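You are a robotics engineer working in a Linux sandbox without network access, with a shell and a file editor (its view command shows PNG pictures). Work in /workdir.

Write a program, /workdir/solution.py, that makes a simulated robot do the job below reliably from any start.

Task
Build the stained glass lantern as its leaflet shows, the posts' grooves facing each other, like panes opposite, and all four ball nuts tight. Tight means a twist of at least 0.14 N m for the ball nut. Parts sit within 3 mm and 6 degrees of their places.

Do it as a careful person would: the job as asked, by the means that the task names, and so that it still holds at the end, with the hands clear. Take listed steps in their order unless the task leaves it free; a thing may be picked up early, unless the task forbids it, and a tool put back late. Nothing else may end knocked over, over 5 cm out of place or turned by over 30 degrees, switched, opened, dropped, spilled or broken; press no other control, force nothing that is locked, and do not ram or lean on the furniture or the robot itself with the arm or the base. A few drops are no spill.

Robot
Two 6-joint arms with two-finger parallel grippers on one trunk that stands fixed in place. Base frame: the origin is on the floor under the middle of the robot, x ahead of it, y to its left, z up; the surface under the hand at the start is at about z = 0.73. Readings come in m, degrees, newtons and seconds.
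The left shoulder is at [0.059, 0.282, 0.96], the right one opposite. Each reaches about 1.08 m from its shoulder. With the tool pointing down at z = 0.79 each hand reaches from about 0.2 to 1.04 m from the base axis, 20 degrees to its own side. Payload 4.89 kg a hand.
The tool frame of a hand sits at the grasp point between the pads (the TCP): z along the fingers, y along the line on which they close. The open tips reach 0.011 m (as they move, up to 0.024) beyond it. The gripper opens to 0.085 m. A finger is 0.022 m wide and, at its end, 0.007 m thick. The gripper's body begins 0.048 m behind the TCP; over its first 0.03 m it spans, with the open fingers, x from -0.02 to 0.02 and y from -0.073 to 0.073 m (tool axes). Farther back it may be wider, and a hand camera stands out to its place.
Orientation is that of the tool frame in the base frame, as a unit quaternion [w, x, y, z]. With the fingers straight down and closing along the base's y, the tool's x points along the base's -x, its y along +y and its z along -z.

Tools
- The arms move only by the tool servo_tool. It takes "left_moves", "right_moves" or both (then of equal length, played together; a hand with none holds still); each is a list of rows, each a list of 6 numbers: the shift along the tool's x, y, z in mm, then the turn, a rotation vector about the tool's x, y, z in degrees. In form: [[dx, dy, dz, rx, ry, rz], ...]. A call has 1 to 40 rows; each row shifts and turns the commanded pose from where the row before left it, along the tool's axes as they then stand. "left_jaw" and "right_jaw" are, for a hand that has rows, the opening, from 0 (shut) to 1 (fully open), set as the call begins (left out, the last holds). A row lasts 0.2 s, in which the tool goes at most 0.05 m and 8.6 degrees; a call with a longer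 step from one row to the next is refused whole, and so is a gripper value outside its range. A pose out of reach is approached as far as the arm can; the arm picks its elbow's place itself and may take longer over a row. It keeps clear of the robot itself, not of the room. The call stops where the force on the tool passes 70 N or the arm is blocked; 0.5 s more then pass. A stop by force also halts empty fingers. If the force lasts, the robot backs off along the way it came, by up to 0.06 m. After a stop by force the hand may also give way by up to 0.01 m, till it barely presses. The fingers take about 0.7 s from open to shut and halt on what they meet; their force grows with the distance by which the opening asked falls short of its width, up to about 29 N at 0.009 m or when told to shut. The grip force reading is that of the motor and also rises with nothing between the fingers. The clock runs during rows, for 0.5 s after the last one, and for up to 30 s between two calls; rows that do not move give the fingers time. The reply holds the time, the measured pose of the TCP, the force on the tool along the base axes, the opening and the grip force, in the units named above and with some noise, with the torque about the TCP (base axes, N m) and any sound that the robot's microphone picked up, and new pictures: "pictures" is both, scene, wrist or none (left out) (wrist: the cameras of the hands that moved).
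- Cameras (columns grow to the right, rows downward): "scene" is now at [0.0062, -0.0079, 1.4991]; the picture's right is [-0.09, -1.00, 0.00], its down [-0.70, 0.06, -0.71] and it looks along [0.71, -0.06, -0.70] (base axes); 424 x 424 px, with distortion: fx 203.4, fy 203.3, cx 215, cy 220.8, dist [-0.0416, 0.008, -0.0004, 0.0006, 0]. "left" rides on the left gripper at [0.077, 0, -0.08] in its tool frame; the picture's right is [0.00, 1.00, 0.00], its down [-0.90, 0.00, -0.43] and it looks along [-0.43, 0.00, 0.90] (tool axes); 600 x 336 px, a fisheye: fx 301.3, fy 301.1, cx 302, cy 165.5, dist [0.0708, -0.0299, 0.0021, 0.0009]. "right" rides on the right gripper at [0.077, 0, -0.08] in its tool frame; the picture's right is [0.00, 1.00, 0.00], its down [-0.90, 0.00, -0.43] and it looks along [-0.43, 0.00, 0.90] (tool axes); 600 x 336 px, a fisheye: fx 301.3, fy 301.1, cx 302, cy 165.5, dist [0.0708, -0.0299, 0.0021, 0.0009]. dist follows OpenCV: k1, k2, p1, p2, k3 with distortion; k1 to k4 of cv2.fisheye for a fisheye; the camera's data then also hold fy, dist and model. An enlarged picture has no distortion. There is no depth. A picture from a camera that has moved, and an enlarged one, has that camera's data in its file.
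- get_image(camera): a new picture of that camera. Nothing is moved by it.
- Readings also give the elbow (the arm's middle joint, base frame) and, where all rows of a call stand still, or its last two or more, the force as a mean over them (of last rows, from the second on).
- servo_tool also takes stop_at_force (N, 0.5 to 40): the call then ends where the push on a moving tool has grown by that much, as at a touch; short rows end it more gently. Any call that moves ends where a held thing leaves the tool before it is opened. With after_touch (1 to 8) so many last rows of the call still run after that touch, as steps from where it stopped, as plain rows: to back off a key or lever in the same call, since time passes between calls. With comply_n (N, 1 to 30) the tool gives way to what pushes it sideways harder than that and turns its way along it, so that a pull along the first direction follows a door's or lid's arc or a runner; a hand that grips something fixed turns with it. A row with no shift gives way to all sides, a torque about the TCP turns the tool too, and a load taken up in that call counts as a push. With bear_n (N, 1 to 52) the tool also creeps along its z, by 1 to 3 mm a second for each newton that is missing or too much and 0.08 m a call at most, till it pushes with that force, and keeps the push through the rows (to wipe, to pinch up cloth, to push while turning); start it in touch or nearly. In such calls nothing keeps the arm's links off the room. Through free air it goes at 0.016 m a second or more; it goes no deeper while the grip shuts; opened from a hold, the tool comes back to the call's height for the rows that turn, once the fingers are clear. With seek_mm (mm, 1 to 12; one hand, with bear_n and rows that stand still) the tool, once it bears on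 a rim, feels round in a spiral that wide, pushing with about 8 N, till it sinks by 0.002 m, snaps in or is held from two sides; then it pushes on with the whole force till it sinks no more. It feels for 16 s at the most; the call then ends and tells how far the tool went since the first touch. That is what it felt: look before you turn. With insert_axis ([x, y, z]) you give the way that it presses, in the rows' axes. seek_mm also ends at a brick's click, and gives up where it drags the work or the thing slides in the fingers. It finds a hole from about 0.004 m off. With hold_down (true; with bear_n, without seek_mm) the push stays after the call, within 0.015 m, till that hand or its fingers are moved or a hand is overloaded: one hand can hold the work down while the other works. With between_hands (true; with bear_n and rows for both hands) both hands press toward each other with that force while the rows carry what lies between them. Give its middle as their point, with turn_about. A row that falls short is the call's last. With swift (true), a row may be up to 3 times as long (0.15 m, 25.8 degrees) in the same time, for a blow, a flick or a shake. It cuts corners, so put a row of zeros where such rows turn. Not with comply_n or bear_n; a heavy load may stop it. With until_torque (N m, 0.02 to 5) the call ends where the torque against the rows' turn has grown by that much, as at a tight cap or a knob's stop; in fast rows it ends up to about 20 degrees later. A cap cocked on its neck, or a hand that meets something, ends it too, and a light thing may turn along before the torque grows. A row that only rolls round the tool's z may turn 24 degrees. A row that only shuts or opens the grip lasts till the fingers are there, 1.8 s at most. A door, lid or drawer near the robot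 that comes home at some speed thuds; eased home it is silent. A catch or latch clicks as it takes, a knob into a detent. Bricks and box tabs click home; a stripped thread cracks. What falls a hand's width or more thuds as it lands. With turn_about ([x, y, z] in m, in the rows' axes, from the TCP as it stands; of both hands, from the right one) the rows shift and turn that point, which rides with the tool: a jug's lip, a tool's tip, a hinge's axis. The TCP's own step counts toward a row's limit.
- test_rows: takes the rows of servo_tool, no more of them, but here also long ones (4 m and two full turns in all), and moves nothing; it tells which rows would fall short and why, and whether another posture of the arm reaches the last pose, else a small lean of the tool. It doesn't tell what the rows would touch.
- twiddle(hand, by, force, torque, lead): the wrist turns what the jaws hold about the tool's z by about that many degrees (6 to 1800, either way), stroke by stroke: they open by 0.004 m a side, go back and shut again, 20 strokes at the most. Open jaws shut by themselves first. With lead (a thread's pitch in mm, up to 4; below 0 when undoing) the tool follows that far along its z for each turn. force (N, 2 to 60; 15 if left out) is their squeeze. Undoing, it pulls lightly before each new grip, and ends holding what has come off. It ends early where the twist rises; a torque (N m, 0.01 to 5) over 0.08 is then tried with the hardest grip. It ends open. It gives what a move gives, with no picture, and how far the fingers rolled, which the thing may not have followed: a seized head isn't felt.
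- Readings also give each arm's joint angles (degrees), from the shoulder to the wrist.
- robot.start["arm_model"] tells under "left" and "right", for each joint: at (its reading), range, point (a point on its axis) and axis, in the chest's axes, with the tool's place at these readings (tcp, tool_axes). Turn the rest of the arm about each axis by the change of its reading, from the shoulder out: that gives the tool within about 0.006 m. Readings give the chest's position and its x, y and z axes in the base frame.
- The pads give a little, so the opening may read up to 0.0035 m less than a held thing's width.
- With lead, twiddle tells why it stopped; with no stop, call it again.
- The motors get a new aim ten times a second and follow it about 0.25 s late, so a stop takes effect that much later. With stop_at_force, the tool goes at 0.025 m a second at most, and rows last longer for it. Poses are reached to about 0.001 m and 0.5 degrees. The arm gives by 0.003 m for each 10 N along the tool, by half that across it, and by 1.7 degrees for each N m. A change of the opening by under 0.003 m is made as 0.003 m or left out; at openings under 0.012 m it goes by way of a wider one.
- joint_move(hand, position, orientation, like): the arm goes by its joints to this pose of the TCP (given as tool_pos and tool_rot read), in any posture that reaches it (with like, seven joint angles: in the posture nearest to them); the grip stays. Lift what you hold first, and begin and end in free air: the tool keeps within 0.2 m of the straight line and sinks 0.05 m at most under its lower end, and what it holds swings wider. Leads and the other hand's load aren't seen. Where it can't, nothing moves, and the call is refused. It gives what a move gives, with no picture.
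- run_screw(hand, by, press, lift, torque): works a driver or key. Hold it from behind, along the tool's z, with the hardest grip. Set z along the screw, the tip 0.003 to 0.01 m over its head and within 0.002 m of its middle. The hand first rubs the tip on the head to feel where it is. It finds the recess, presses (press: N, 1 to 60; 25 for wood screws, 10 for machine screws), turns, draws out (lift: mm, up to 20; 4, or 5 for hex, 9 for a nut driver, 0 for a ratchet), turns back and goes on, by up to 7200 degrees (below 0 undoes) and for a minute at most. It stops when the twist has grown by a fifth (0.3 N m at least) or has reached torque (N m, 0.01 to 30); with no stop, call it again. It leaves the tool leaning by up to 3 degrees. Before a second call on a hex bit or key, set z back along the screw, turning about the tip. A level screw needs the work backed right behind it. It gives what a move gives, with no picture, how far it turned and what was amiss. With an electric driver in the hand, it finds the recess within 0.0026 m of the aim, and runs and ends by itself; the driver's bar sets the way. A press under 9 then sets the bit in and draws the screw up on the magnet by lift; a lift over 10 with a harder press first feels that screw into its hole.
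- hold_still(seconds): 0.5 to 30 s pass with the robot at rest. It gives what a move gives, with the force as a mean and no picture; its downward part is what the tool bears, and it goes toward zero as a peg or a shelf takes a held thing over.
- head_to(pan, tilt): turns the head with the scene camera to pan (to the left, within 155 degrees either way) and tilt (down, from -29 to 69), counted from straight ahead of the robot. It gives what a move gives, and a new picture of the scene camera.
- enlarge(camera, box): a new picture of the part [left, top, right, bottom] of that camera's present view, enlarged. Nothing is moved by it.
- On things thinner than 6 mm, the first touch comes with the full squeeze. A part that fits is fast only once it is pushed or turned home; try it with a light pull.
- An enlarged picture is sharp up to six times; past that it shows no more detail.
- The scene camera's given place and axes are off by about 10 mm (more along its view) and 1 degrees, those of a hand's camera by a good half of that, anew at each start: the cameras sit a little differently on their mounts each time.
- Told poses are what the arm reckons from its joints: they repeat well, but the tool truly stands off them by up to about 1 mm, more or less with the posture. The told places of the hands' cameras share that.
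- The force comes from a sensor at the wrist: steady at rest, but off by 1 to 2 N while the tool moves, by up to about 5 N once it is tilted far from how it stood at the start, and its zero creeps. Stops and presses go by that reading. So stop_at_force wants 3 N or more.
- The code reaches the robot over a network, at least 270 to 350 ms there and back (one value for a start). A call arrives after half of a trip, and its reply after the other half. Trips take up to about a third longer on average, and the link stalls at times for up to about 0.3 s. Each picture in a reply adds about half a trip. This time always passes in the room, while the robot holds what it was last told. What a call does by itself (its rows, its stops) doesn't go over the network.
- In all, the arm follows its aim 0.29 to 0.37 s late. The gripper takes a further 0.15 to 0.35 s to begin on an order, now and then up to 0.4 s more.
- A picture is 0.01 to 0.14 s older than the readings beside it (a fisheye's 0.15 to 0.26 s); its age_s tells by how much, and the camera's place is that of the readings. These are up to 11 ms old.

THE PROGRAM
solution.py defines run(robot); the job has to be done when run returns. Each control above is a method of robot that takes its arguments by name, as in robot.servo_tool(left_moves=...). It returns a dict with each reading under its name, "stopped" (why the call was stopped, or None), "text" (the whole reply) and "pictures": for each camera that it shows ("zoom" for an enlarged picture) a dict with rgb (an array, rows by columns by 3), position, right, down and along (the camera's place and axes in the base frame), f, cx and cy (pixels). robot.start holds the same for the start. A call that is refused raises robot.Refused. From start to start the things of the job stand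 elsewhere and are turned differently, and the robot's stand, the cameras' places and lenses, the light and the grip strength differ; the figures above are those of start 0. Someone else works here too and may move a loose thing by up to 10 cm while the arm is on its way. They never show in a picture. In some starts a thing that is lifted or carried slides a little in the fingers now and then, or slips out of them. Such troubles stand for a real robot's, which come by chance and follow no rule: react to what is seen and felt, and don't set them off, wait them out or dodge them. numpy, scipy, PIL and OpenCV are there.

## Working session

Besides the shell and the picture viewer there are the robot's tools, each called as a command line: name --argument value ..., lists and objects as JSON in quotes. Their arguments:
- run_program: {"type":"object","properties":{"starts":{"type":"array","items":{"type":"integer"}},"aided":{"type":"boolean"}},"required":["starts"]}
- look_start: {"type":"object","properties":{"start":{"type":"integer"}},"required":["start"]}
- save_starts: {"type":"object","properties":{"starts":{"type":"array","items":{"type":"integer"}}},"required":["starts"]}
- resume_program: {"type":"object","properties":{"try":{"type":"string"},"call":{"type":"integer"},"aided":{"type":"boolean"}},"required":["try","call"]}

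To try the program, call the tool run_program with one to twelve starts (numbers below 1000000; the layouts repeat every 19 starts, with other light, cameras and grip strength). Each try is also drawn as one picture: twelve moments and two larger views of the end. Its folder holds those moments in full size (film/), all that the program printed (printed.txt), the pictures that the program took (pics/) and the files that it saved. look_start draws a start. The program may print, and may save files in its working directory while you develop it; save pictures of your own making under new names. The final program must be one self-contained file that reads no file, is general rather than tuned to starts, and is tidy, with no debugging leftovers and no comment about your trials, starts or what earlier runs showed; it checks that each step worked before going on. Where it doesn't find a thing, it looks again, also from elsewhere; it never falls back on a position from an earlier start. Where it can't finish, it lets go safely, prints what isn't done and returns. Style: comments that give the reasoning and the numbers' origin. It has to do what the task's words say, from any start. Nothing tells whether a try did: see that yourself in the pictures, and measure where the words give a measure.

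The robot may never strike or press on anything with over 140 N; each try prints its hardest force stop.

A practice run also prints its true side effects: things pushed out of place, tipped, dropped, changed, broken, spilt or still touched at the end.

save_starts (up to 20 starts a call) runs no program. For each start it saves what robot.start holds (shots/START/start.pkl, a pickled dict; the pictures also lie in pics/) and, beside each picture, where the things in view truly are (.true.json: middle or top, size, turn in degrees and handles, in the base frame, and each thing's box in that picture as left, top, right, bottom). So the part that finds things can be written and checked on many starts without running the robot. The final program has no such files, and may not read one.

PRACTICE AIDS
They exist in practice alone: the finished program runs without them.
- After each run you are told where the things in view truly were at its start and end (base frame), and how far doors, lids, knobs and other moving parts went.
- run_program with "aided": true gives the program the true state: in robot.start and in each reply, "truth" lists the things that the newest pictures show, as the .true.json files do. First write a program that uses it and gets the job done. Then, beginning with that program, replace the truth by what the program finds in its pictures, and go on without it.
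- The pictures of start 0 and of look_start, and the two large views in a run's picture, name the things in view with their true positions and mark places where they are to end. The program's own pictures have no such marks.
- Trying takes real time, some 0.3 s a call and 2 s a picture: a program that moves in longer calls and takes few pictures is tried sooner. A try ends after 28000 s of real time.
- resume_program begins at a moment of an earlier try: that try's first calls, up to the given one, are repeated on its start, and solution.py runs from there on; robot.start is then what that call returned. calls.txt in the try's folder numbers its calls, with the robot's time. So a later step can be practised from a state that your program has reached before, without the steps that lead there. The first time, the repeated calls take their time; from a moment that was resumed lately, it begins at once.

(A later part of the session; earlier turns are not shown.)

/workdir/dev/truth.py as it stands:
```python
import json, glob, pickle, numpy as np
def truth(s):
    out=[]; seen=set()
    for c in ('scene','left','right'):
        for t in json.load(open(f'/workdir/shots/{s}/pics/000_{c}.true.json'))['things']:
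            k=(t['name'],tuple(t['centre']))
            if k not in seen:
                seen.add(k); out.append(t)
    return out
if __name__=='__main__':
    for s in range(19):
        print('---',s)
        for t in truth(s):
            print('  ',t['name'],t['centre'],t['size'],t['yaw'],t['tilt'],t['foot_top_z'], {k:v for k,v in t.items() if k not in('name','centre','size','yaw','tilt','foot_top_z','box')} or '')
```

View /workdir/view/all.png

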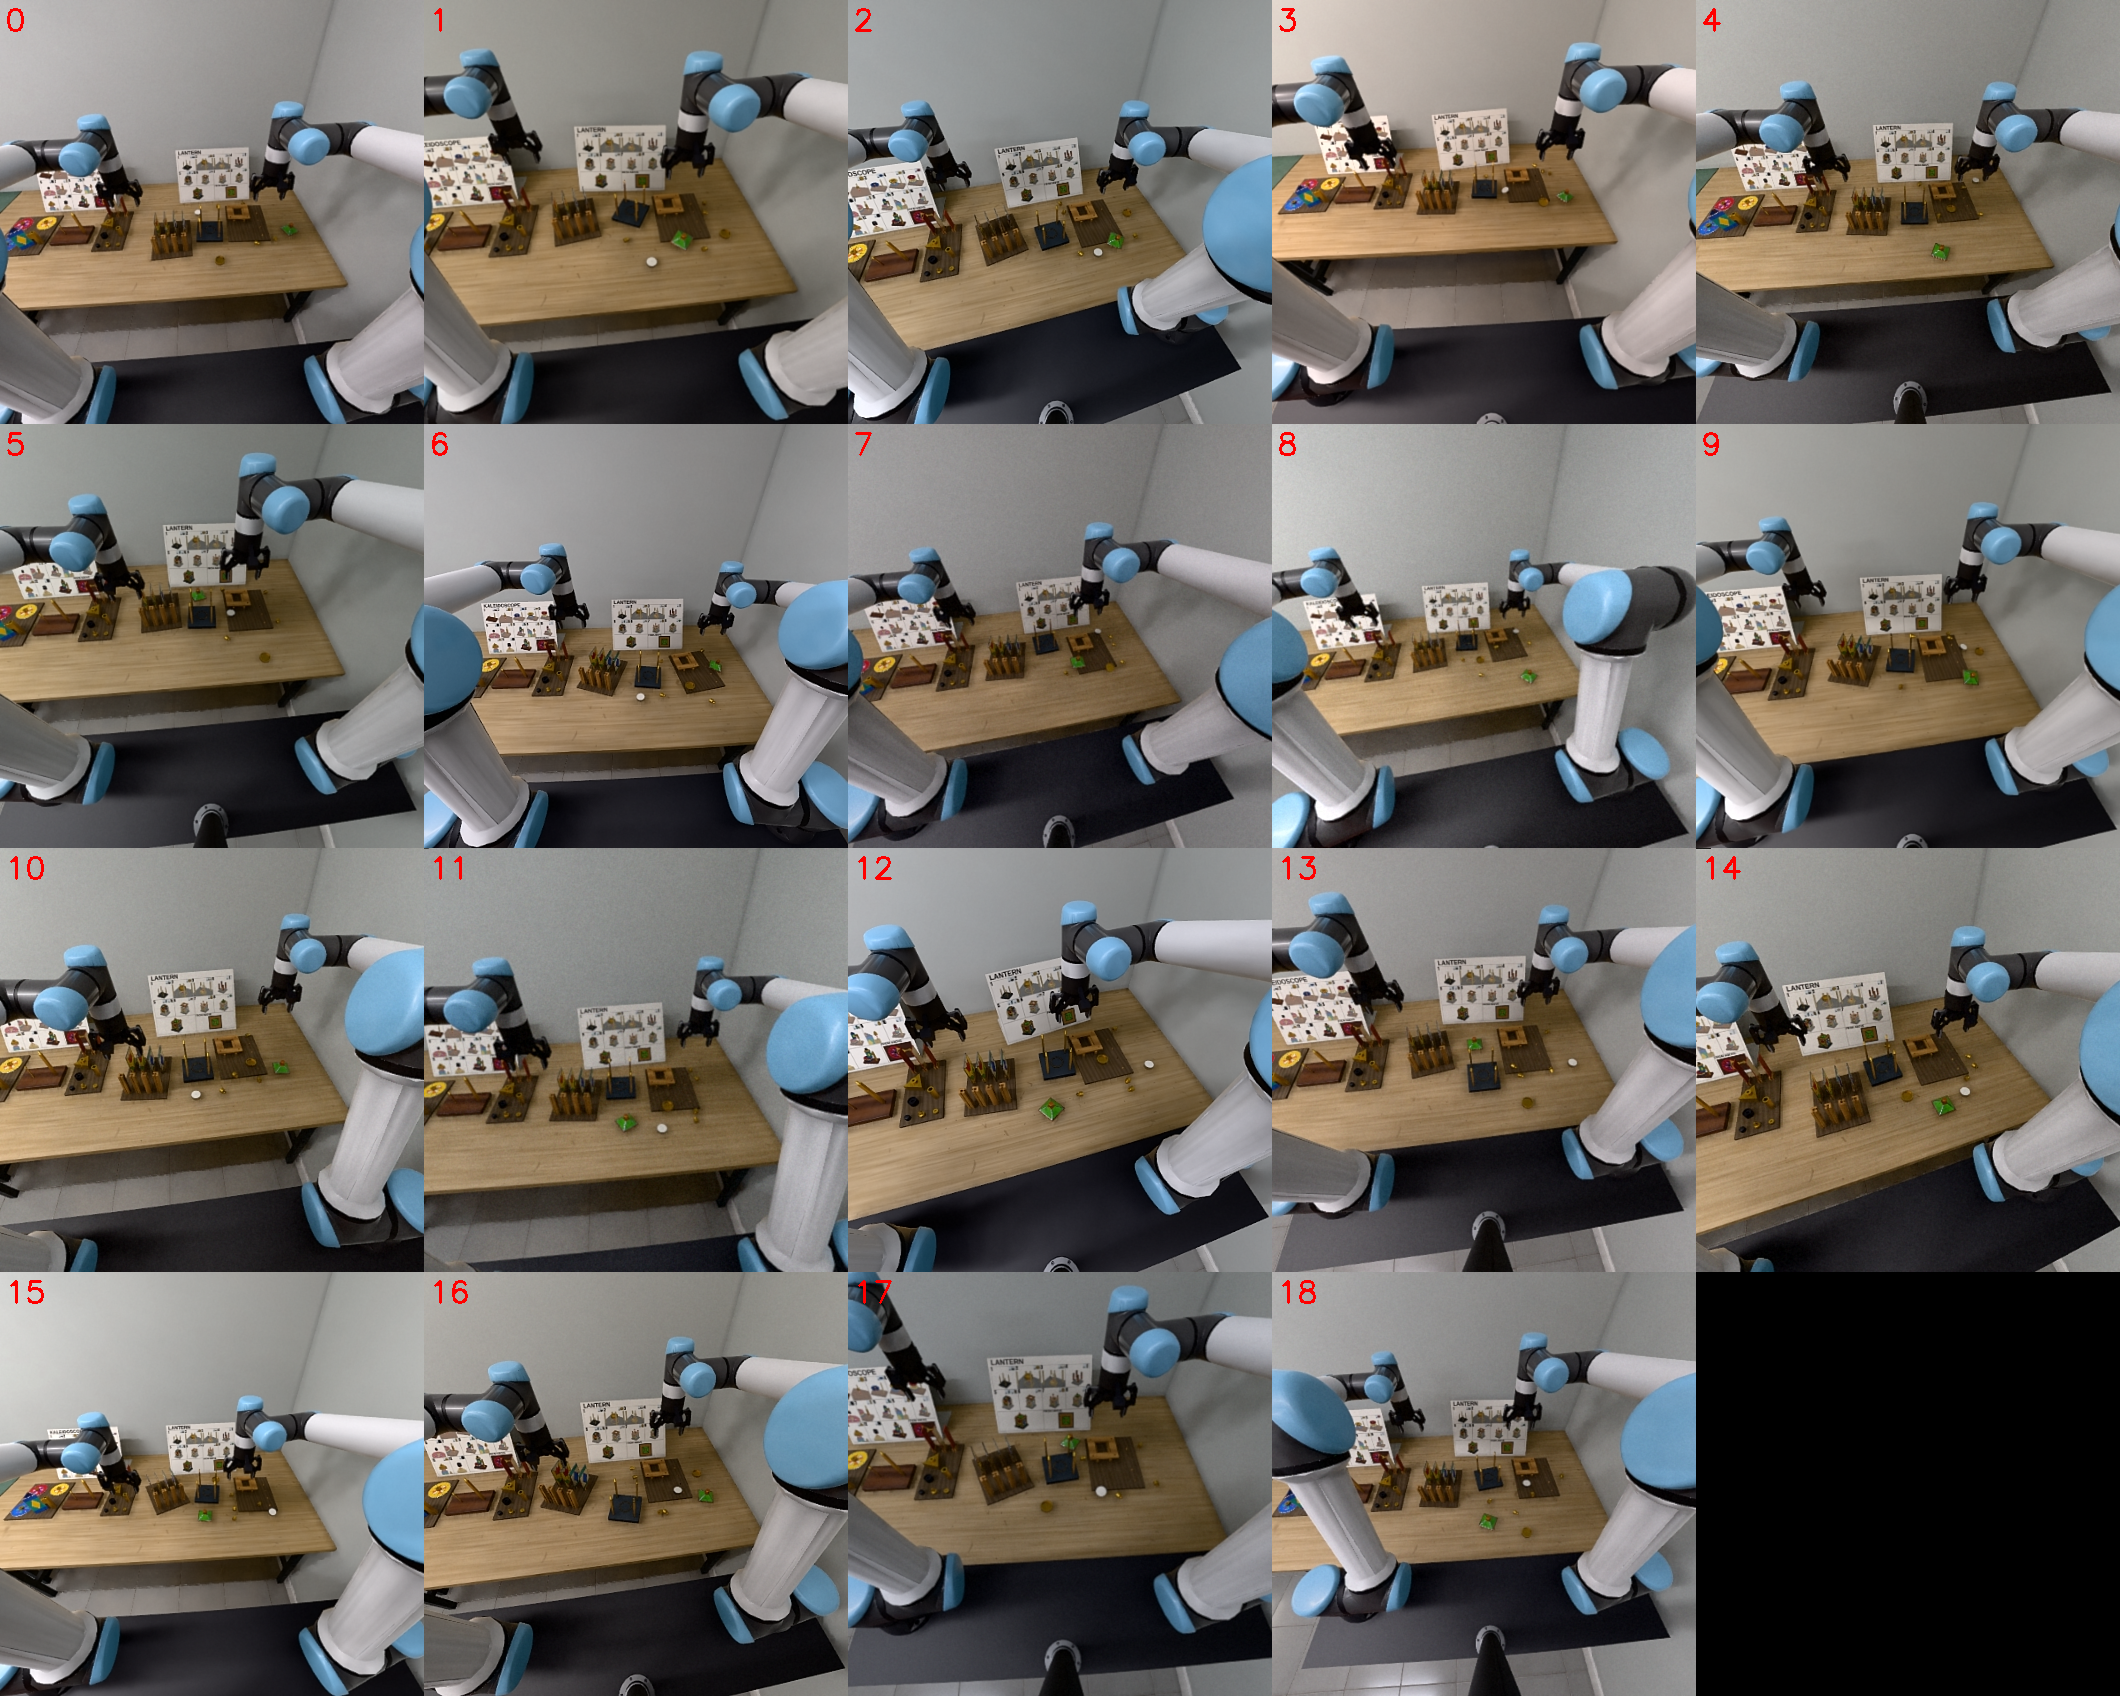

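```bash
cd /workdir; python3 - <<'EOF'
import sys; sys.path.insert(0,'dev')
from truth import truth
for s in range(19):
    T=truth(s)
    def f(n): return ' '.join('(%.2f,%.2f,%.3f y%d t%d)'%(*t['centre'],t['yaw'],t['tilt']) for t in T if t['name']==n)
    print(s,'base',f('lantern base'),'frame',f('top frame'),'roof',f('lantern roof'),'dish',f('candle dish'),'light',f('tea light'),'\n    nuts',f('ball nut'), set(t['name'] for t in T)-{'lantern base','top frame','lantern roof','candle dish','tea light','ball nut','tulip pane','diamond pane','grooved corner post'} or '', '\n    post0',f('grooved corner post'))
EOF
```

```text
0 base (0.72,-0.03,0.805 y-94 t0) frame (0.84,-0.19,0.756 y87 t0) roof (0.70,-0.45,0.756 y-158 t0) dish (0.54,-0.07,0.736 y128 t0) light (0.87,0.03,0.738 y-75 t0) 
    nuts (0.62,-0.26,0.740 y161 t88) (0.92,-0.24,0.740 y-114 t90) (0.92,-0.09,0.740 y-9 t90)  
    post0 (0.60,0.22,0.795 y-177 t0) (0.60,0.18,0.795 y93 t0) (0.61,0.13,0.795 y-87 t0) (0.61,0.09,0.795 y93 t0)
1 base (0.71,-0.03,0.805 y153 t0) frame (0.73,-0.21,0.756 y90 t0) roof (0.53,-0.23,0.765 y53 t13) dish (0.55,-0.41,0.736 y57 t0) light (0.44,-0.09,0.738 y-102 t0) 
    nuts (0.56,-0.00,0.740 y-64 t90) (0.48,-0.31,0.740 y-127 t90) (0.67,-0.37,0.740 y-106 t90)  
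    post0 (0.60,0.27,0.795 y-170 t0) (0.61,0.22,0.795 y100 t0) (0.61,0.18,0.795 y-80 t0) (0.62,0.14,0.795 y100 t0)
2 base (0.53,-0.12,0.805 y-84 t0) frame (0.63,-0.31,0.756 y90 t0) roof (0.42,-0.40,0.764 y-37 t12) dish (0.58,-0.54,0.736 y161 t0) light (0.39,-0.30,0.738 y-142 t0) 
    nuts (0.66,-0.22,0.740 y-31 t90) (0.73,-0.21,0.740 y-14 t90) (0.41,-0.22,0.740 y34 t90)  
    post0 (0.49,0.16,0.795 y-167 t0) (0.49,0.12,0.795 y103 t0) (0.51,0.07,0.795 y-77 t0) (0.51,0.03,0.795 y103 t0)
3 base (0.84,-0.02,0.805 y-94 t0) frame (0.93,-0.21,0.756 y90 t0) roof (0.76,-0.43,0.756 y36 t0) dish (0.72,-0.31,0.742 y-134 t16) light (0.81,-0.13,0.745 y-114 t25) 
    nuts (0.95,-0.40,0.740 y-17 t90) (0.97,-0.36,0.740 y-101 t88) (0.95,-0.03,0.740 y77 t90)  
    post0 (0.72,0.29,0.795 y177 t0) (0.72,0.24,0.795 y87 t0) (0.72,0.20,0.795 y-93 t0) (0.71,0.15,0.795 y87 t0)
4 base (0.60,-0.07,0.805 y-4 t0) frame (0.74,-0.24,0.756 y92 t0) roof (0.38,-0.17,0.756 y-115 t0) dish (0.61,-0.26,0.746 y-60 t0) light (0.82,-0.45,0.738 y-68 t0) 
    nuts (0.58,-0.40,0.739 y-46 t112) (0.76,-0.36,0.750 y-69 t90) (0.57,-0.19,0.750 y-163 t90)  
    post0 (0.54,0.22,0.795 y174 t0) (0.54,0.18,0.795 y84 t0) (0.53,0.13,0.795 y-96 t0) (0.53,0.09,0.795 y84 t0)
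5 base (0.68,-0.02,0.805 y-3 t0) frame (0.78,-0.21,0.756 y90 t0) roof (0.83,-0.01,0.756 y-164 t0) dish (0.43,-0.27,0.736 y29 t0) light (0.68,-0.16,0.748 y-56 t0) 
    nuts (0.83,-0.36,0.740 y119 t90) (0.54,-0.13,0.740 y-171 t90) (0.87,-0.14,0.740 y14 t90)  
    post0 (0.65,0.24,0.795 y-175 t0) (0.65,0.20,0.795 y95 t0) (0.66,0.15,0.795 y-85 t0) (0.66,0.11,0.795 y95 t0)
6 base (0.63,-0.08,0.805 y82 t0) frame (0.72,-0.29,0.756 y100 t0) roof (0.68,-0.46,0.764 y-118 t11) dish (0.55,-0.28,0.746 y42 t0) light (0.51,-0.03,0.738 y34 t0) 
    nuts (0.80,-0.41,0.750 y-122 t86) (0.74,-0.16,0.740 y104 t90) (0.47,-0.36,0.740 y-143 t90)  
    post0 (0.60,0.25,0.795 y162 t0) (0.59,0.21,0.795 y72 t0) (0.58,0.16,0.795 y-108 t0) (0.56,0.12,0.795 y72 t0)
7 base (0.69,-0.06,0.805 y-175 t0) frame (0.66,-0.26,0.756 y93 t0) roof (0.52,-0.21,0.766 y-180 t0) dish (0.46,-0.37,0.745 y179 t25) light (0.73,-0.39,0.748 y28 t0) 
    nuts (0.68,-0.46,0.740 y39 t90) (0.61,-0.46,0.740 y-87 t90) (0.47,-0.14,0.740 y-156 t90)  
    post0 (0.54,0.23,0.795 y175 t0) (0.53,0.19,0.795 y85 t0) (0.53,0.15,0.795 y-95 t0) (0.53,0.10,0.795 y85 t0)
8 base (0.83,-0.02,0.805 y82 t0) frame (0.85,-0.21,0.756 y92 t0) roof (0.52,-0.31,0.756 y41 t0) dish (0.68,-0.08,0.736 y140 t0) light (0.87,-0.34,0.748 y-62 t0) 
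    nuts (0.75,-0.19,0.750 y-172 t88) (0.69,0.02,0.740 y-155 t90) (0.57,-0.07,0.740 y-102 t90)  
    post0 (0.69,0.27,0.795 y-175 t0) (0.69,0.22,0.795 y95 t0) (0.70,0.18,0.795 y-85 t0) (0.70,0.14,0.795 y95 t0)
9 base (0.57,-0.04,0.805 y-11 t0) frame (0.63,-0.21,0.756 y90 t0) roof (0.42,-0.34,0.764 y168 t14) dish (0.57,-0.45,0.736 y-147 t0) light (0.60,-0.37,0.744 y-18 t18) 
    nuts (0.42,-0.02,0.740 y156 t90) (0.72,-0.13,0.740 y-106 t90) (0.72,-0.32,0.740 y22 t90)  
    post0 (0.53,0.27,0.795 y163 t0) (0.51,0.22,0.795 y73 t0) (0.50,0.18,0.795 y-107 t0) (0.49,0.14,0.795 y73 t0)
10 base (0.70,-0.02,0.805 y91 t0) frame (0.83,-0.18,0.756 y91 t0) roof (0.66,-0.39,0.756 y-6 t0) dish (0.71,-0.26,0.746 y-79 t0) light (0.56,-0.00,0.738 y-172 t0) 
    nuts (0.60,-0.28,0.740 y178 t90) (0.90,-0.29,0.750 y-72 t90) (0.57,-0.12,0.740 y-178 t90)  
    post0 (0.61,0.27,0.795 y175 t0) (0.61,0.23,0.795 y85 t0) (0.61,0.19,0.795 y-95 t0) (0.60,0.14,0.795 y85 t0)
11 base (0.79,-0.00,0.805 y-91 t0) frame (0.84,-0.19,0.756 y89 t0) roof (0.59,-0.02,0.756 y-61 t0) dish (0.65,-0.20,0.746 y-143 t0) light (0.55,-0.15,0.738 y151 t0) 
    nuts (0.82,-0.37,0.740 y28 t90) (0.89,-0.36,0.742 y-104 t0) (0.61,-0.31,0.740 y153 t90)  
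    post0 (0.66,0.26,0.795 y175 t0) (0.66,0.22,0.795 y85 t0) (0.65,0.17,0.795 y-95 t0) (0.65,0.13,0.795 y85 t0)
12 base (0.56,-0.16,0.805 y-93 t0) frame (0.63,-0.31,0.756 y90 t0) roof (0.37,-0.09,0.756 y35 t0) dish (0.53,-0.35,0.746 y-13 t0) light (0.45,-0.53,0.738 y-64 t0) 
    nuts (0.69,-0.48,0.740 y-72 t90) (0.40,-0.41,0.740 y179 t90) (0.40,-0.20,0.740 y78 t90)  
    post0 (0.45,0.19,0.795 y174 t0) (0.45,0.15,0.795 y84 t0) (0.44,0.10,0.795 y-96 t0) (0.44,0.06,0.795 y84 t0)
13 base (0.43,-0.04,0.805 y90 t0) frame (0.63,-0.21,0.756 y90 t0) roof (0.62,-0.02,0.756 y-179 t0) dish (0.29,-0.20,0.736 y110 t0) light (0.45,-0.45,0.738 y-119 t0) 
    nuts (0.43,-0.34,0.744 y-159 t68) (0.42,-0.20,0.740 y-114 t90) (0.65,-0.38,0.740 y166 t90)  
    post0 (0.50,0.24,0.795 y-171 t0) (0.51,0.20,0.795 y99 t0) (0.52,0.15,0.795 y-81 t0) (0.52,0.11,0.795 y99 t0)
14 base (0.62,-0.12,0.805 y-86 t0) frame (0.69,-0.31,0.756 y89 t0) roof (0.38,-0.29,0.756 y-176 t0) dish (0.47,-0.17,0.736 y-80 t0) light (0.41,-0.39,0.738 y152 t0) 
    nuts (0.58,-0.49,0.740 y39 t90) (0.75,-0.17,0.740 y67 t90) (0.47,-0.43,0.740 y-74 t90)  
    post0 (0.44,0.14,0.795 y180 t0) (0.44,0.10,0.795 y90 t0) (0.44,0.06,0.795 y-90 t0) (0.44,0.01,0.795 y90 t0)
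15 base (0.75,-0.02,0.805 y-97 t0) frame (0.81,-0.25,0.756 y88 t0) roof (0.60,-0.00,0.756 y-96 t0) dish (0.88,-0.07,0.736 y-94 t0) light (0.60,-0.35,0.744 y-50 t18) 
    nuts (0.64,-0.16,0.742 y96 t0) (0.65,-0.29,0.750 y-27 t90) (0.73,-0.15,0.740 y57 t90)  
    post0 (0.67,0.24,0.795 y-155 t0) (0.69,0.20,0.795 y115 t0) (0.70,0.16,0.795 y-65 t0) (0.72,0.12,0.795 y115 t0)
16 base (0.52,-0.03,0.805 y165 t0) frame (0.73,-0.21,0.756 y90 t0) roof (0.53,-0.41,0.756 y163 t0) dish (0.68,-0.42,0.736 y141 t0) light (0.57,-0.28,0.748 y-42 t0) 
    nuts (0.70,-0.10,0.740 y-77 t90) (0.76,-0.10,0.740 y-49 t90) (0.47,-0.21,0.740 y-142 t90)  
    post0 (0.60,0.31,0.795 y159 t0) (0.59,0.27,0.795 y69 t0) (0.57,0.23,0.795 y-111 t0) (0.55,0.19,0.795 y69 t0)
17 base (0.55,-0.02,0.805 y8 t0) frame (0.63,-0.21,0.756 y90 t0) roof (0.69,-0.08,0.756 y58 t0) dish (0.38,0.04,0.736 y-101 t0) light (0.42,-0.17,0.744 y-59 t22) 
    nuts (0.45,-0.40,0.740 y-175 t90) (0.65,-0.38,0.740 y-55 t90) (0.40,-0.24,0.740 y-145 t90)  
    post0 (0.44,0.24,0.795 y-158 t0) (0.46,0.20,0.795 y112 t0) (0.47,0.16,0.795 y-68 t0) (0.49,0.12,0.795 y112 t0)
18 base (0.60,-0.04,0.805 y-80 t0) frame (0.66,-0.25,0.756 y90 t0) roof (0.34,-0.02,0.756 y156 t0) dish (0.28,-0.19,0.736 y-123 t0) light (0.54,-0.23,0.748 y-61 t0) 
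    nuts (0.38,-0.16,0.740 y-128 t90) (0.46,-0.04,0.740 y-86 t90) (0.47,-0.25,0.750 y-173 t90)  
    post0 (0.48,0.28,0.795 y175 t0) (0.48,0.23,0.795 y85 t0) (0.47,0.19,0.795 y-95 t0) (0.47,0.15,0.795 y85 t0)
```

```bash
cd /workdir; cat > solution.py <<'EOF'
import numpy as np, cv2
def run(robot):
    r=robot.enlarge(camera='scene',box=[172,140,252,220])
    p=r['pictures']['zoom']; print({k:(v.shape if k=='rgb' else v) for k,v in p.items()})
    r=robot.enlarge(camera='scene',box=[172,145,212,185])
    r=robot.enlarge(camera='scene',box=[140,190,220,270])
    r=robot.enlarge(camera='scene',box=[210,190,300,280])
    r=robot.enlarge(camera='right',box=[270,190,390,300])
    p=r['pictures']['zoom']; print({k:(v.shape if k=='rgb' else v) for k,v in p.items()})
    print(r['text'])
    r=robot.enlarge(camera='left',box=[100,60,300,260])
    r=robot.enlarge(camera='right',box=[370,110,530,280])
    print(dir(robot))
EOF
```

```text
(no output)
```

run_program --starts '[0]' --aided true

```text
start 0: the program ran to its end; ended at 4 s after 7 calls; force stops 0; side effects: none; picture: runs/002_start0/film.png
truly, at the start (base frame, m): lantern base middle [0.717, -0.031, 0.805], turned -94.0 degrees; candle dish middle [0.539, -0.066, 0.736], turned 128.0 degrees; tea light middle [0.866, 0.027, 0.738], turned -75.0 degrees; grooved corner post middle [0.602, 0.22, 0.795], turned -177.0 degrees; grooved corner post middle [0.604, 0.176, 0.795], turned 93.0 degrees; grooved corner post middle [0.607, 0.132, 0.795], turned -87.0 degrees; grooved corner post middle [0.609, 0.088, 0.795], turned 93.0 degrees; tulip pane middle [0.732, 0.229, 0.794], turned -177.0 degrees; diamond pane middle [0.739, 0.097, 0.794], turned -177.0 degrees; tulip pane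 middle [0.734, 0.185, 0.794], turned -177.0 degrees; diamond pane middle [0.736, 0.141, 0.794], turned -177.0 degrees; top frame middle [0.84, -0.194, 0.756], turned 87.0 degrees; lantern roof middle [0.698, -0.445, 0.756], turned -158.0 degrees; ball nut middle [0.623, -0.256, 0.74], turned 161.0 degrees; ball nut middle [0.921, -0.243, 0.74], turned -114.0 degrees; ball nut middle [0.921, -0.089, 0.74], turned -9.0 degrees
truly, at the end (base frame, m): lantern base middle [0.717, -0.031, 0.805], turned -94.0 degrees; candle dish middle [0.539, -0.066, 0.736], turned 128.0 degrees; tea light middle [0.866, 0.027, 0.738], turned -75.0 degrees; grooved corner post middle [0.602, 0.22, 0.795], turned -177.0 degrees; grooved corner post middle [0.604, 0.176, 0.795], turned 93.0 degrees; grooved corner post middle [0.607, 0.132, 0.795], turned -87.0 degrees; grooved corner post middle [0.609, 0.088, 0.795], turned 93.0 degrees; tulip pane middle [0.732, 0.229, 0.794], turned -177.0 degrees; diamond pane middle [0.739, 0.097, 0.794], turned -177.0 degrees; tulip pane middle [0.734, 0.185, 0.794], turned -177.0 degrees; diamond pane middle [0.736, 0.141, 0.794], turned -177.0 degrees; top frame middle [0.84, -0.194, 0.756], turned 87.0 degrees; lantern roof middle [0.698, -0.445, 0.756], turned -158.0 degrees; ball nut middle [0.623, -0.256, 0.74], turned 161.0 degrees; ball nut middle [0.921, -0.243, 0.74], turned -114.0 degrees; ball nut middle [0.921, -0.089, 0.74], turned -9.0 degrees
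{'position': array([ 0.0061, -0.0079,  1.4991]), 'right': array([-0.0852, -0.9964,  0.    ]), 'down': array([-0.6982,  0.0597, -0.7135]), 'along': array([ 0.7109, -0.0608, -0.7007]), 'f': 1069.0, 'cx': 228.0, 'cy': 428.1, 'age_s': 0.052, 'rgb': (424, 424, 3)}
{'position': array([ 0.4861, -0.236 ,  1.1477]), 'right': array([-6.0e-04,  1.0e+00, -1.9e-03]), 'down': array([0.9033, 0.0014, 0.4291]), 'along': array([ 0.4291, -0.0014, -0.9033]), 'f': 1397.4, 'cx': 157.1, 'cy': -95.7, 'age_s': 0.238, 'rgb': (600, 600, 3)}
4.64 times; it has an f, cx and cy of its own
['Refused', '__class__', '__delattr__', '__dict__', '__dir__', '__doc__', '__eq__', '__firstlineno__', '__format__', '__ge__', '__getattr__', '__getattribute__', '__getstate__', '__gt__', '__hash__', '__init__', '__init_subclass__', '__le__', '__lt__', '__module__', '__ne__', '__new__', '__reduce__', '__reduce_ex__', '__repr__', '__setattr__', '__sizeof__', '__static_attributes__', '__str__', '__subclasshook__', '__weakref__', '_answer', '_n', 'start']
```

```bash
cd /workdir; ls -R runs; cat runs/002_start0/calls.txt
```

```text
runs:
002_start0

runs/002_start0:
calls.txt
film
film.png
pics
printed.txt
solution.py

runs/002_start0/film:
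00_0s.png
01_0s.png
02_0s.png
03_0s.png
04_0s.png
05_0s.png
06_4s.png
07_4s.png
08_4s.png
09_4s.png
10_4s.png
11_4s.png

runs/002_start0/pics:
000_left.json
000_left.png
000_right.json
000_right.png
000_scene.json
000_scene.png
001_zoom.json
001_zoom.png
002_zoom.json
002_zoom.png
003_zoom.json
003_zoom.png
004_zoom.json
004_zoom.png
005_zoom.json
005_zoom.png
006_zoom.json
006_zoom.png
007_zoom.json
007_zoom.png
1 0.2 s enlarge
2 0.7 s enlarge
3 1.3 s enlarge
4 1.8 s enlarge
5 2.4 s enlarge
6 2.9 s enlarge
7 3.4 s enlarge
```

```bash
cd /workdir; cat > dev/mont.py <<'EOF'
#!/usr/bin/env python3
# usage: mont.py out cols scale files...
import sys, cv2, numpy as np, os
def mont(ims,cols,labels=None):
    h=max(i.shape[0] for i in ims); w=max(i.shape[1] for i in ims)
    rows=(len(ims)+cols-1)//cols
    g=np.zeros((rows*h,cols*w,3),np.uint8)
    for k,i in enumerate(ims):
        y,x=k//cols*h,k%cols*w
        g[y:y+i.shape[0],x:x+i.shape[1]]=i
        if labels: 
            cv2.putText(g,str(labels[k]),(x+3,y+14),0,0.45,(0,0,0),3)
            cv2.putText(g,str(labels[k]),(x+3,y+14),0,0.45,(0,255,255),1)
    return g
if __name__=='__main__':
    out,cols,sc=sys.argv[1],int(sys.argv[2]),float(sys.argv[3])
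    ims=[cv2.resize(cv2.imread(f),None,fx=sc,fy=sc,interpolation=cv2.INTER_CUBIC if sc>1 else cv2.INTER_AREA) for f in sys.argv[4:]]
    cv2.imwrite(out,mont(ims,cols,[os.path.basename(f)[:-4] for f in sys.argv[4:]]))
EOF
chmod +x dev/mont.py; dev/mont.py view/a.png 2 2 runs/002_start0/pics/00[1-4]_zoom.png; dev/mont.py view/b.png 3 1 runs/002_start0/pics/00[5-7]_zoom.png
```

```text
(no output)
```

View /workdir/view/a.png

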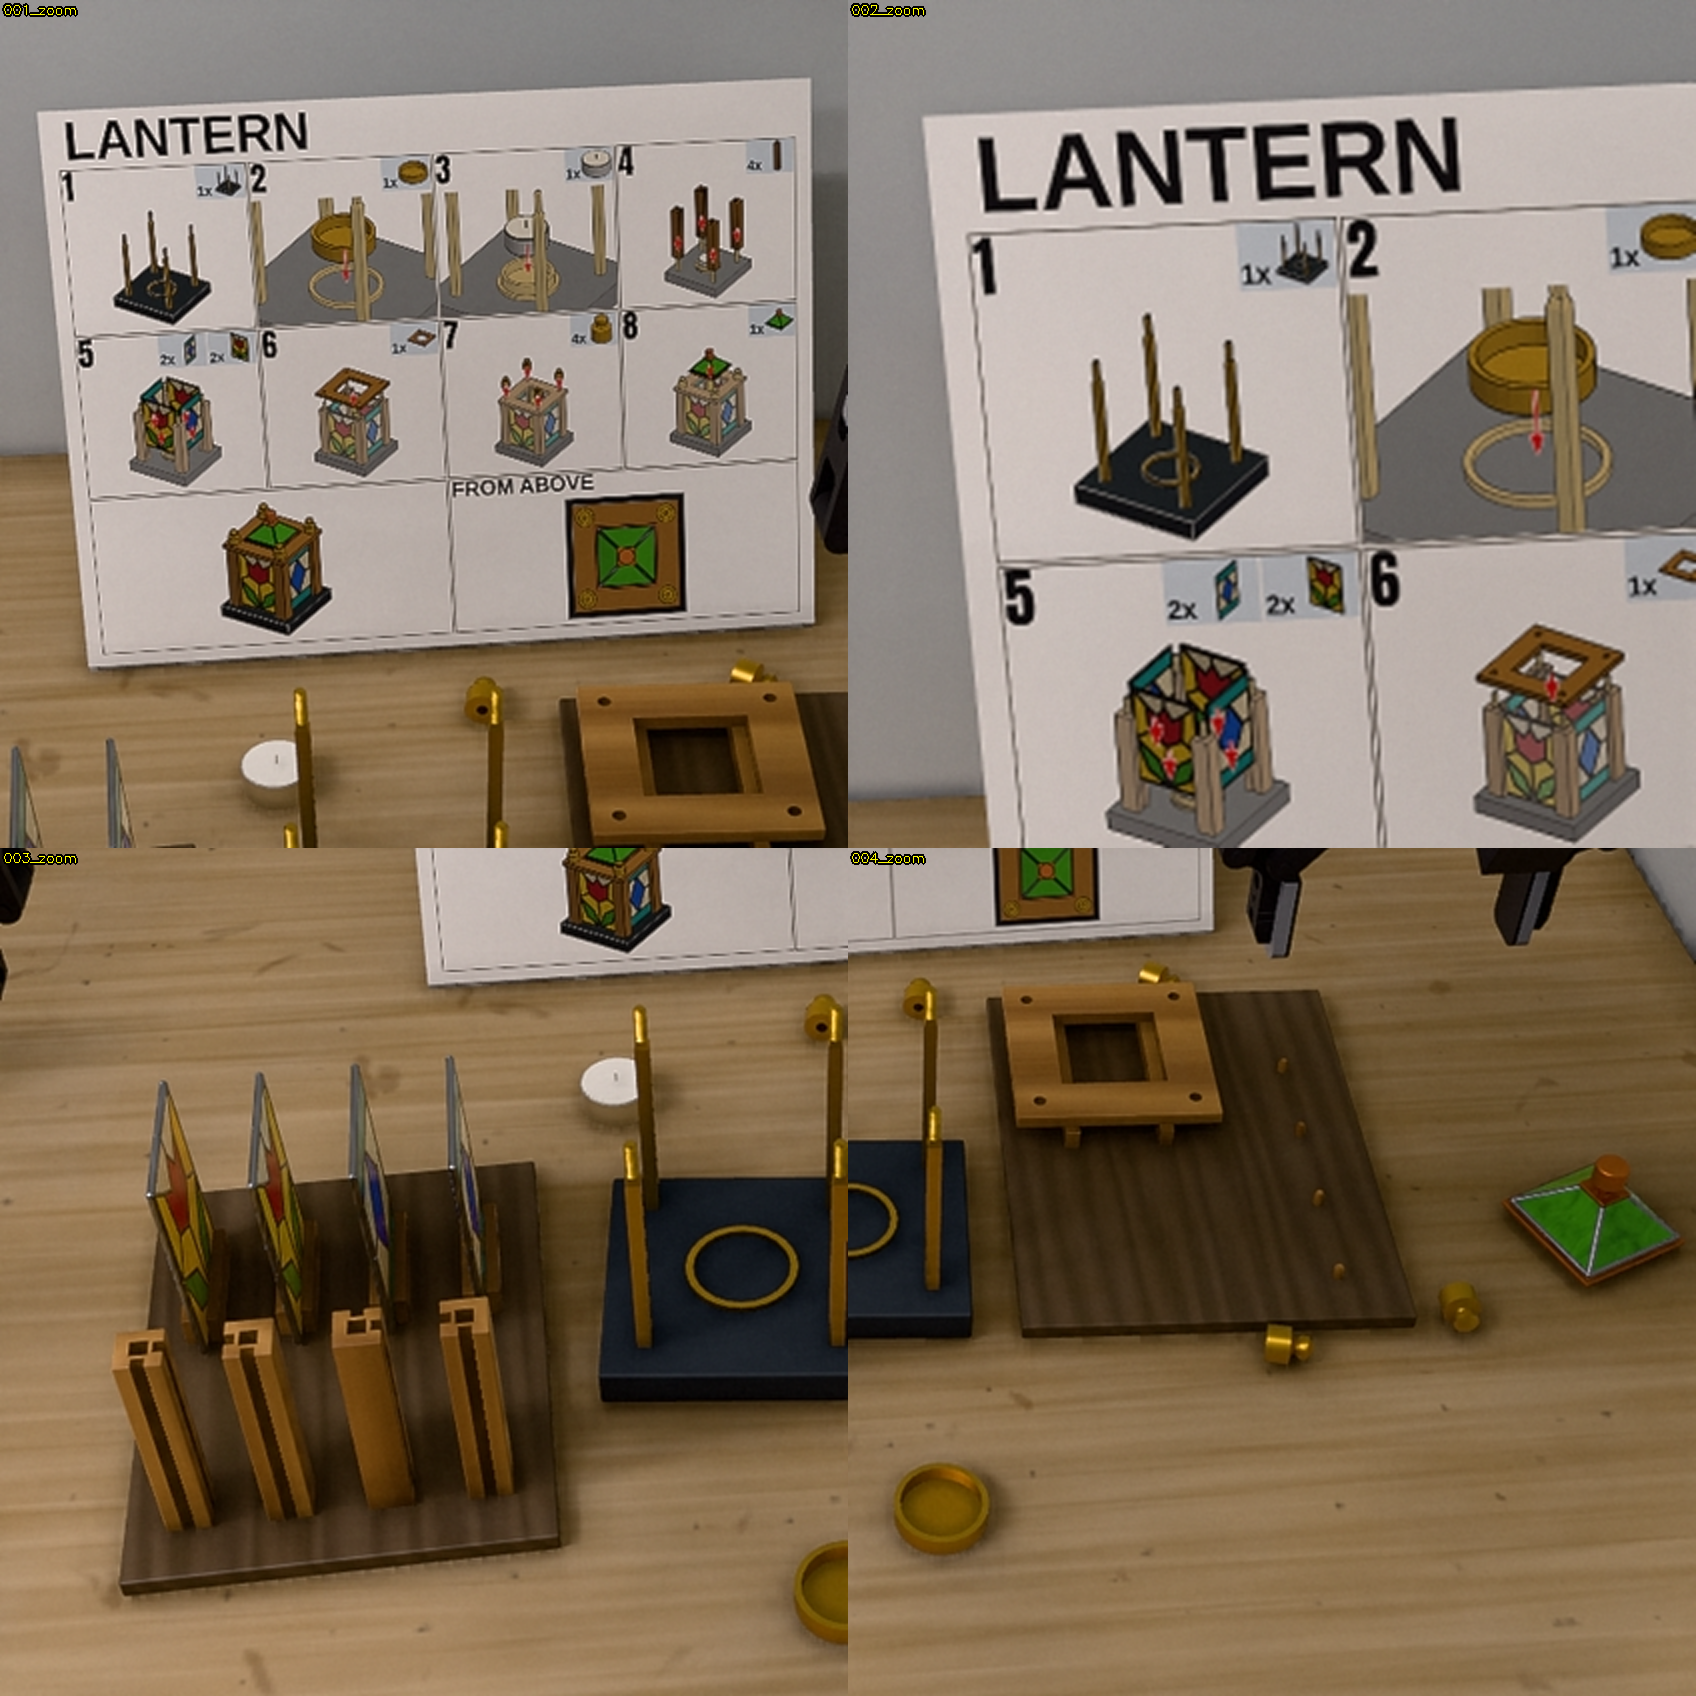

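View /workdir/view/b.png

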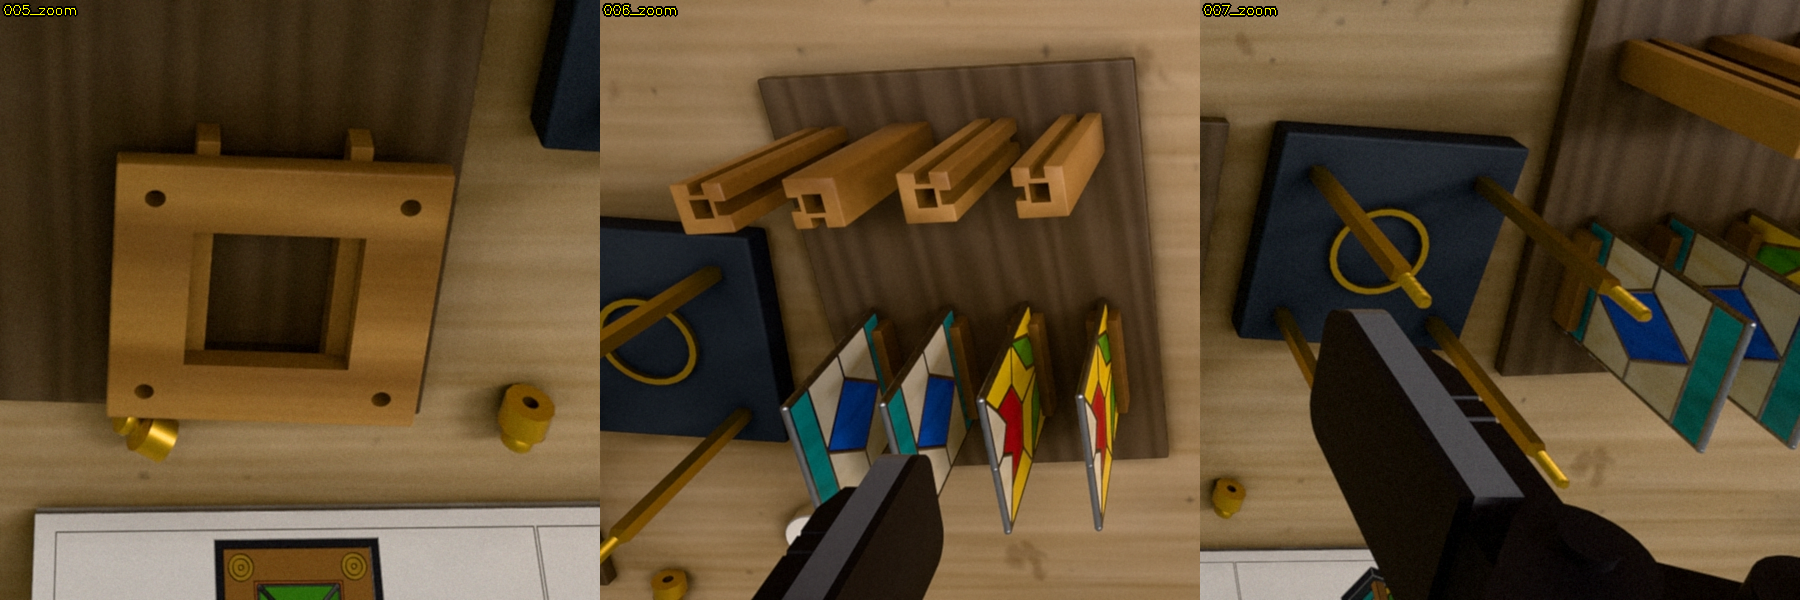

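View /workdir/runs/002_start0/film.png

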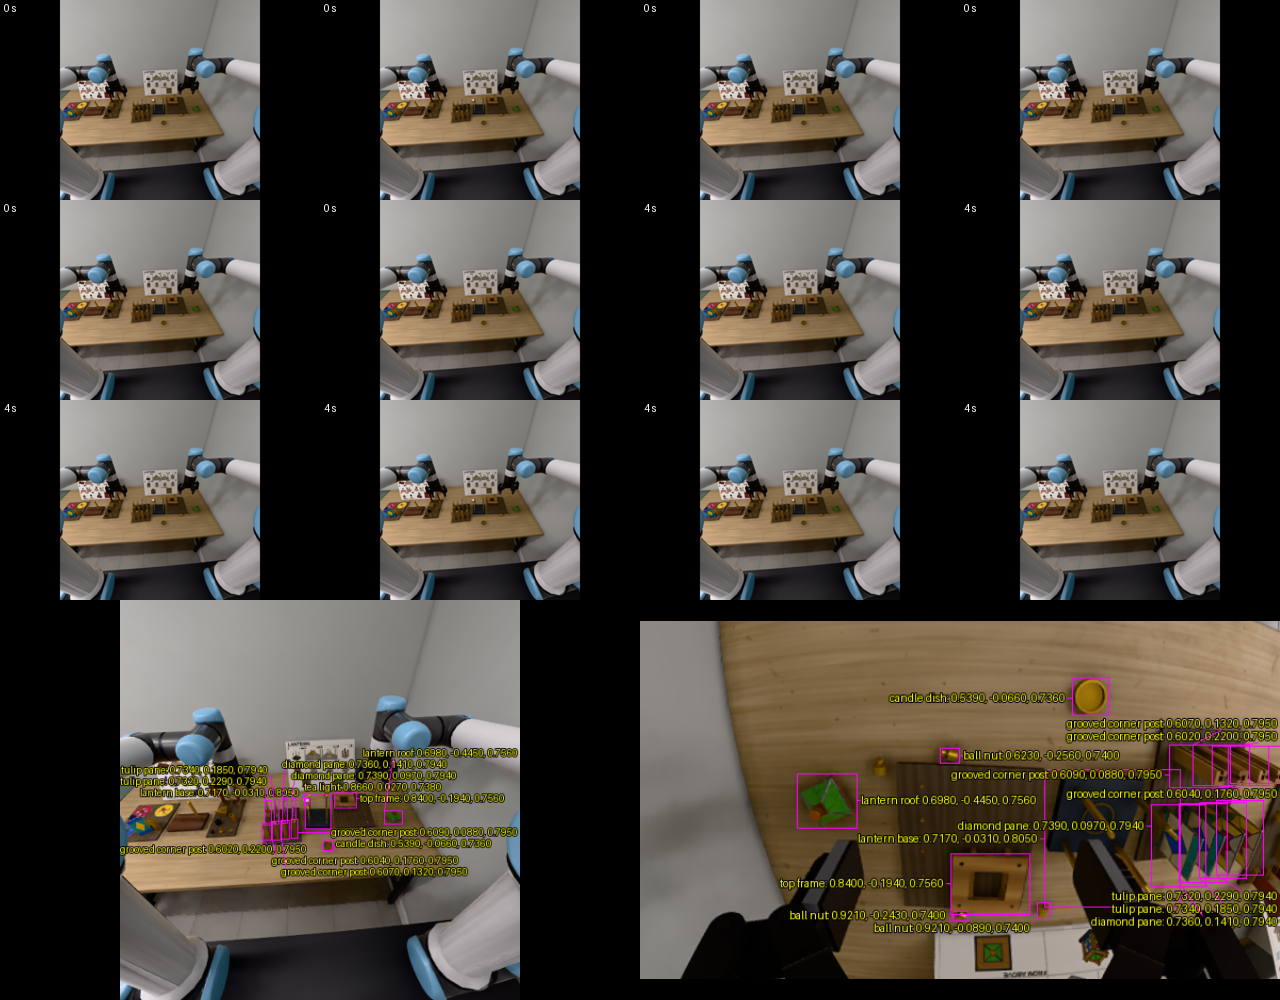

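```bash
cd /workdir; cat > dev/lib0.py <<'EOF'
import time, pickle, numpy as np, cv2
from scipy.spatial.transform import Rotation as Rot
def quatR(q): return Rot.from_quat([q[1],q[2],q[3],q[0]]).as_matrix()
def Rz(a): return Rot.from_euler('z',a,degrees=True).as_matrix()
def Ry(a): return Rot.from_euler('y',a,degrees=True).as_matrix()
def Rx(a): return Rot.from_euler('x',a,degrees=True).as_matrix()
DOWN=np.diag([-1.,1,-1])
def down(yaw=0,pitch=0,roll=0): return Rz(yaw)@DOWN@Ry(pitch)@Rx(roll)
class Bot:
    def __init__(s,robot):
        s.r=robot; s.last=robot.start; s.log=[]
    def pose(s,h): return np.array(s.last[h+'_tool_pos']),quatR(s.last[h+'_tool_rot'])
    def rows(s,h,p,R,step=45,turn=8):
        p0,R0=s.pose(h); p=np.array(p,float)
        rv=Rot.from_matrix(R0.T@R).as_rotvec()
        n=max(1,int(np.ceil(max(np.linalg.norm(p-p0)*1000/step,np.degrees(np.linalg.norm(rv))/turn))))
        out=[];Rc=R0
        for i in range(n):
            out.append([*(Rc.T@(p-p0)/n*1000).tolist(),*np.degrees(rv/n).tolist()])
            Rc=Rc@Rot.from_rotvec(rv/n).as_matrix()
        return out
    def go(s,h,p,R=None,jaw=None,step=45,turn=8,still=0,v=True,**kw):
        if R is None: R=s.pose(h)[1]
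        rows=s.rows(h,p,R,step,turn)+[[0]*6]*still
        if jaw is not None: kw[h+'_jaw']=jaw/85
        t=time.time()
        while rows:
            s.last=s.r.servo_tool(**{h+'_moves':rows[:40]},**kw); rows=rows[40:]
        q,Q=s.pose(h)
        if v: print('go',h,np.round(p,4),'err',np.round((q-p)*1000,1),np.round(np.degrees(Rot.from_matrix(Q@R.T).as_rotvec()),2),'F',s.last[h+'_force'],'w',s.last[h+'_grip_width'],s.last[h+'_gripper_force'],s.last['stopped'] or '','t',s.last['time'],'real %.1f'%(time.time()-t))
        return s.last
    def snap(s,h,box=None,tag=''):
        t=time.time()
        r=s.r.get_image(camera=h) if box is None else s.r.enlarge(camera=h,box=box)
        p=dict(r['pictures'][h if box is None else 'zoom'])
        p['cam']=h; p['tag']=tag; p['truth']=r.get('truth')
        if h!='scene':
            p['tool']=s.pose(h); p['q']=s.last[h+'_joint angles']; p['w']=s.last[h+'_grip_width']
        s.log.append(p); print('snap',len(s.log)-1,h,tag,'real %.1f'%(time.time()-t),[k for k in r if k not in('pictures',)] if len(s.log)==1 else '')
        return p
    def save(s): pickle.dump(s.log,open('log.pkl','wb'))
EOF
cat dev/lib0.py > solution.py; cat >> solution.py <<'EOF'
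import os
def run(robot):
    print(os.getcwd(), os.listdir('.'))
    b=Bot(robot)
    h='right'
    b.go('left',[0.5,0.45,1.05],down(0))
    print(b.last['text'])
    c=np.array([0.72,-0.2,0.75])
    for yaw,pitch,d in [(0,0,.25),(60,0,.25),(-60,0,.25),(-60,25,.25),(0,25,.25),(60,25,.25),(120,25,.25),(120,0,.25),(0,0,.32),(0,-15,.25)]:
        R=down(yaw,pitch)
        al=R@np.array([-0.43,0,0.903]); cam=c-al*(d+.08)
        p=cam-R@np.array([0.077,0,-0.08])
        b.go(h,p,R,still=1)
        print(b.last[h+'_joint angles'])
        b.snap(h,tag='cal')
    b.go(h,[0.5,-0.15,0.95],down(0),still=1)
    for jaw in (85,50,20,0):
        b.go(h,b.pose(h)[0],jaw=jaw,still=5)
        b.snap(h,tag='jaw')
        b.snap(h,[200,136,400,336],tag='jaw')
    print(robot.test_rows(right_moves=[[-600,0,0,0,0,0]])['text'])
    print(robot.test_rows(right_moves=[[0,0,0,0,0,100],[0,0,0,0,0,100]]))
    b.snap('scene',[120,100,330,310])
    b.save()
EOF
```

```text
(no output)
```

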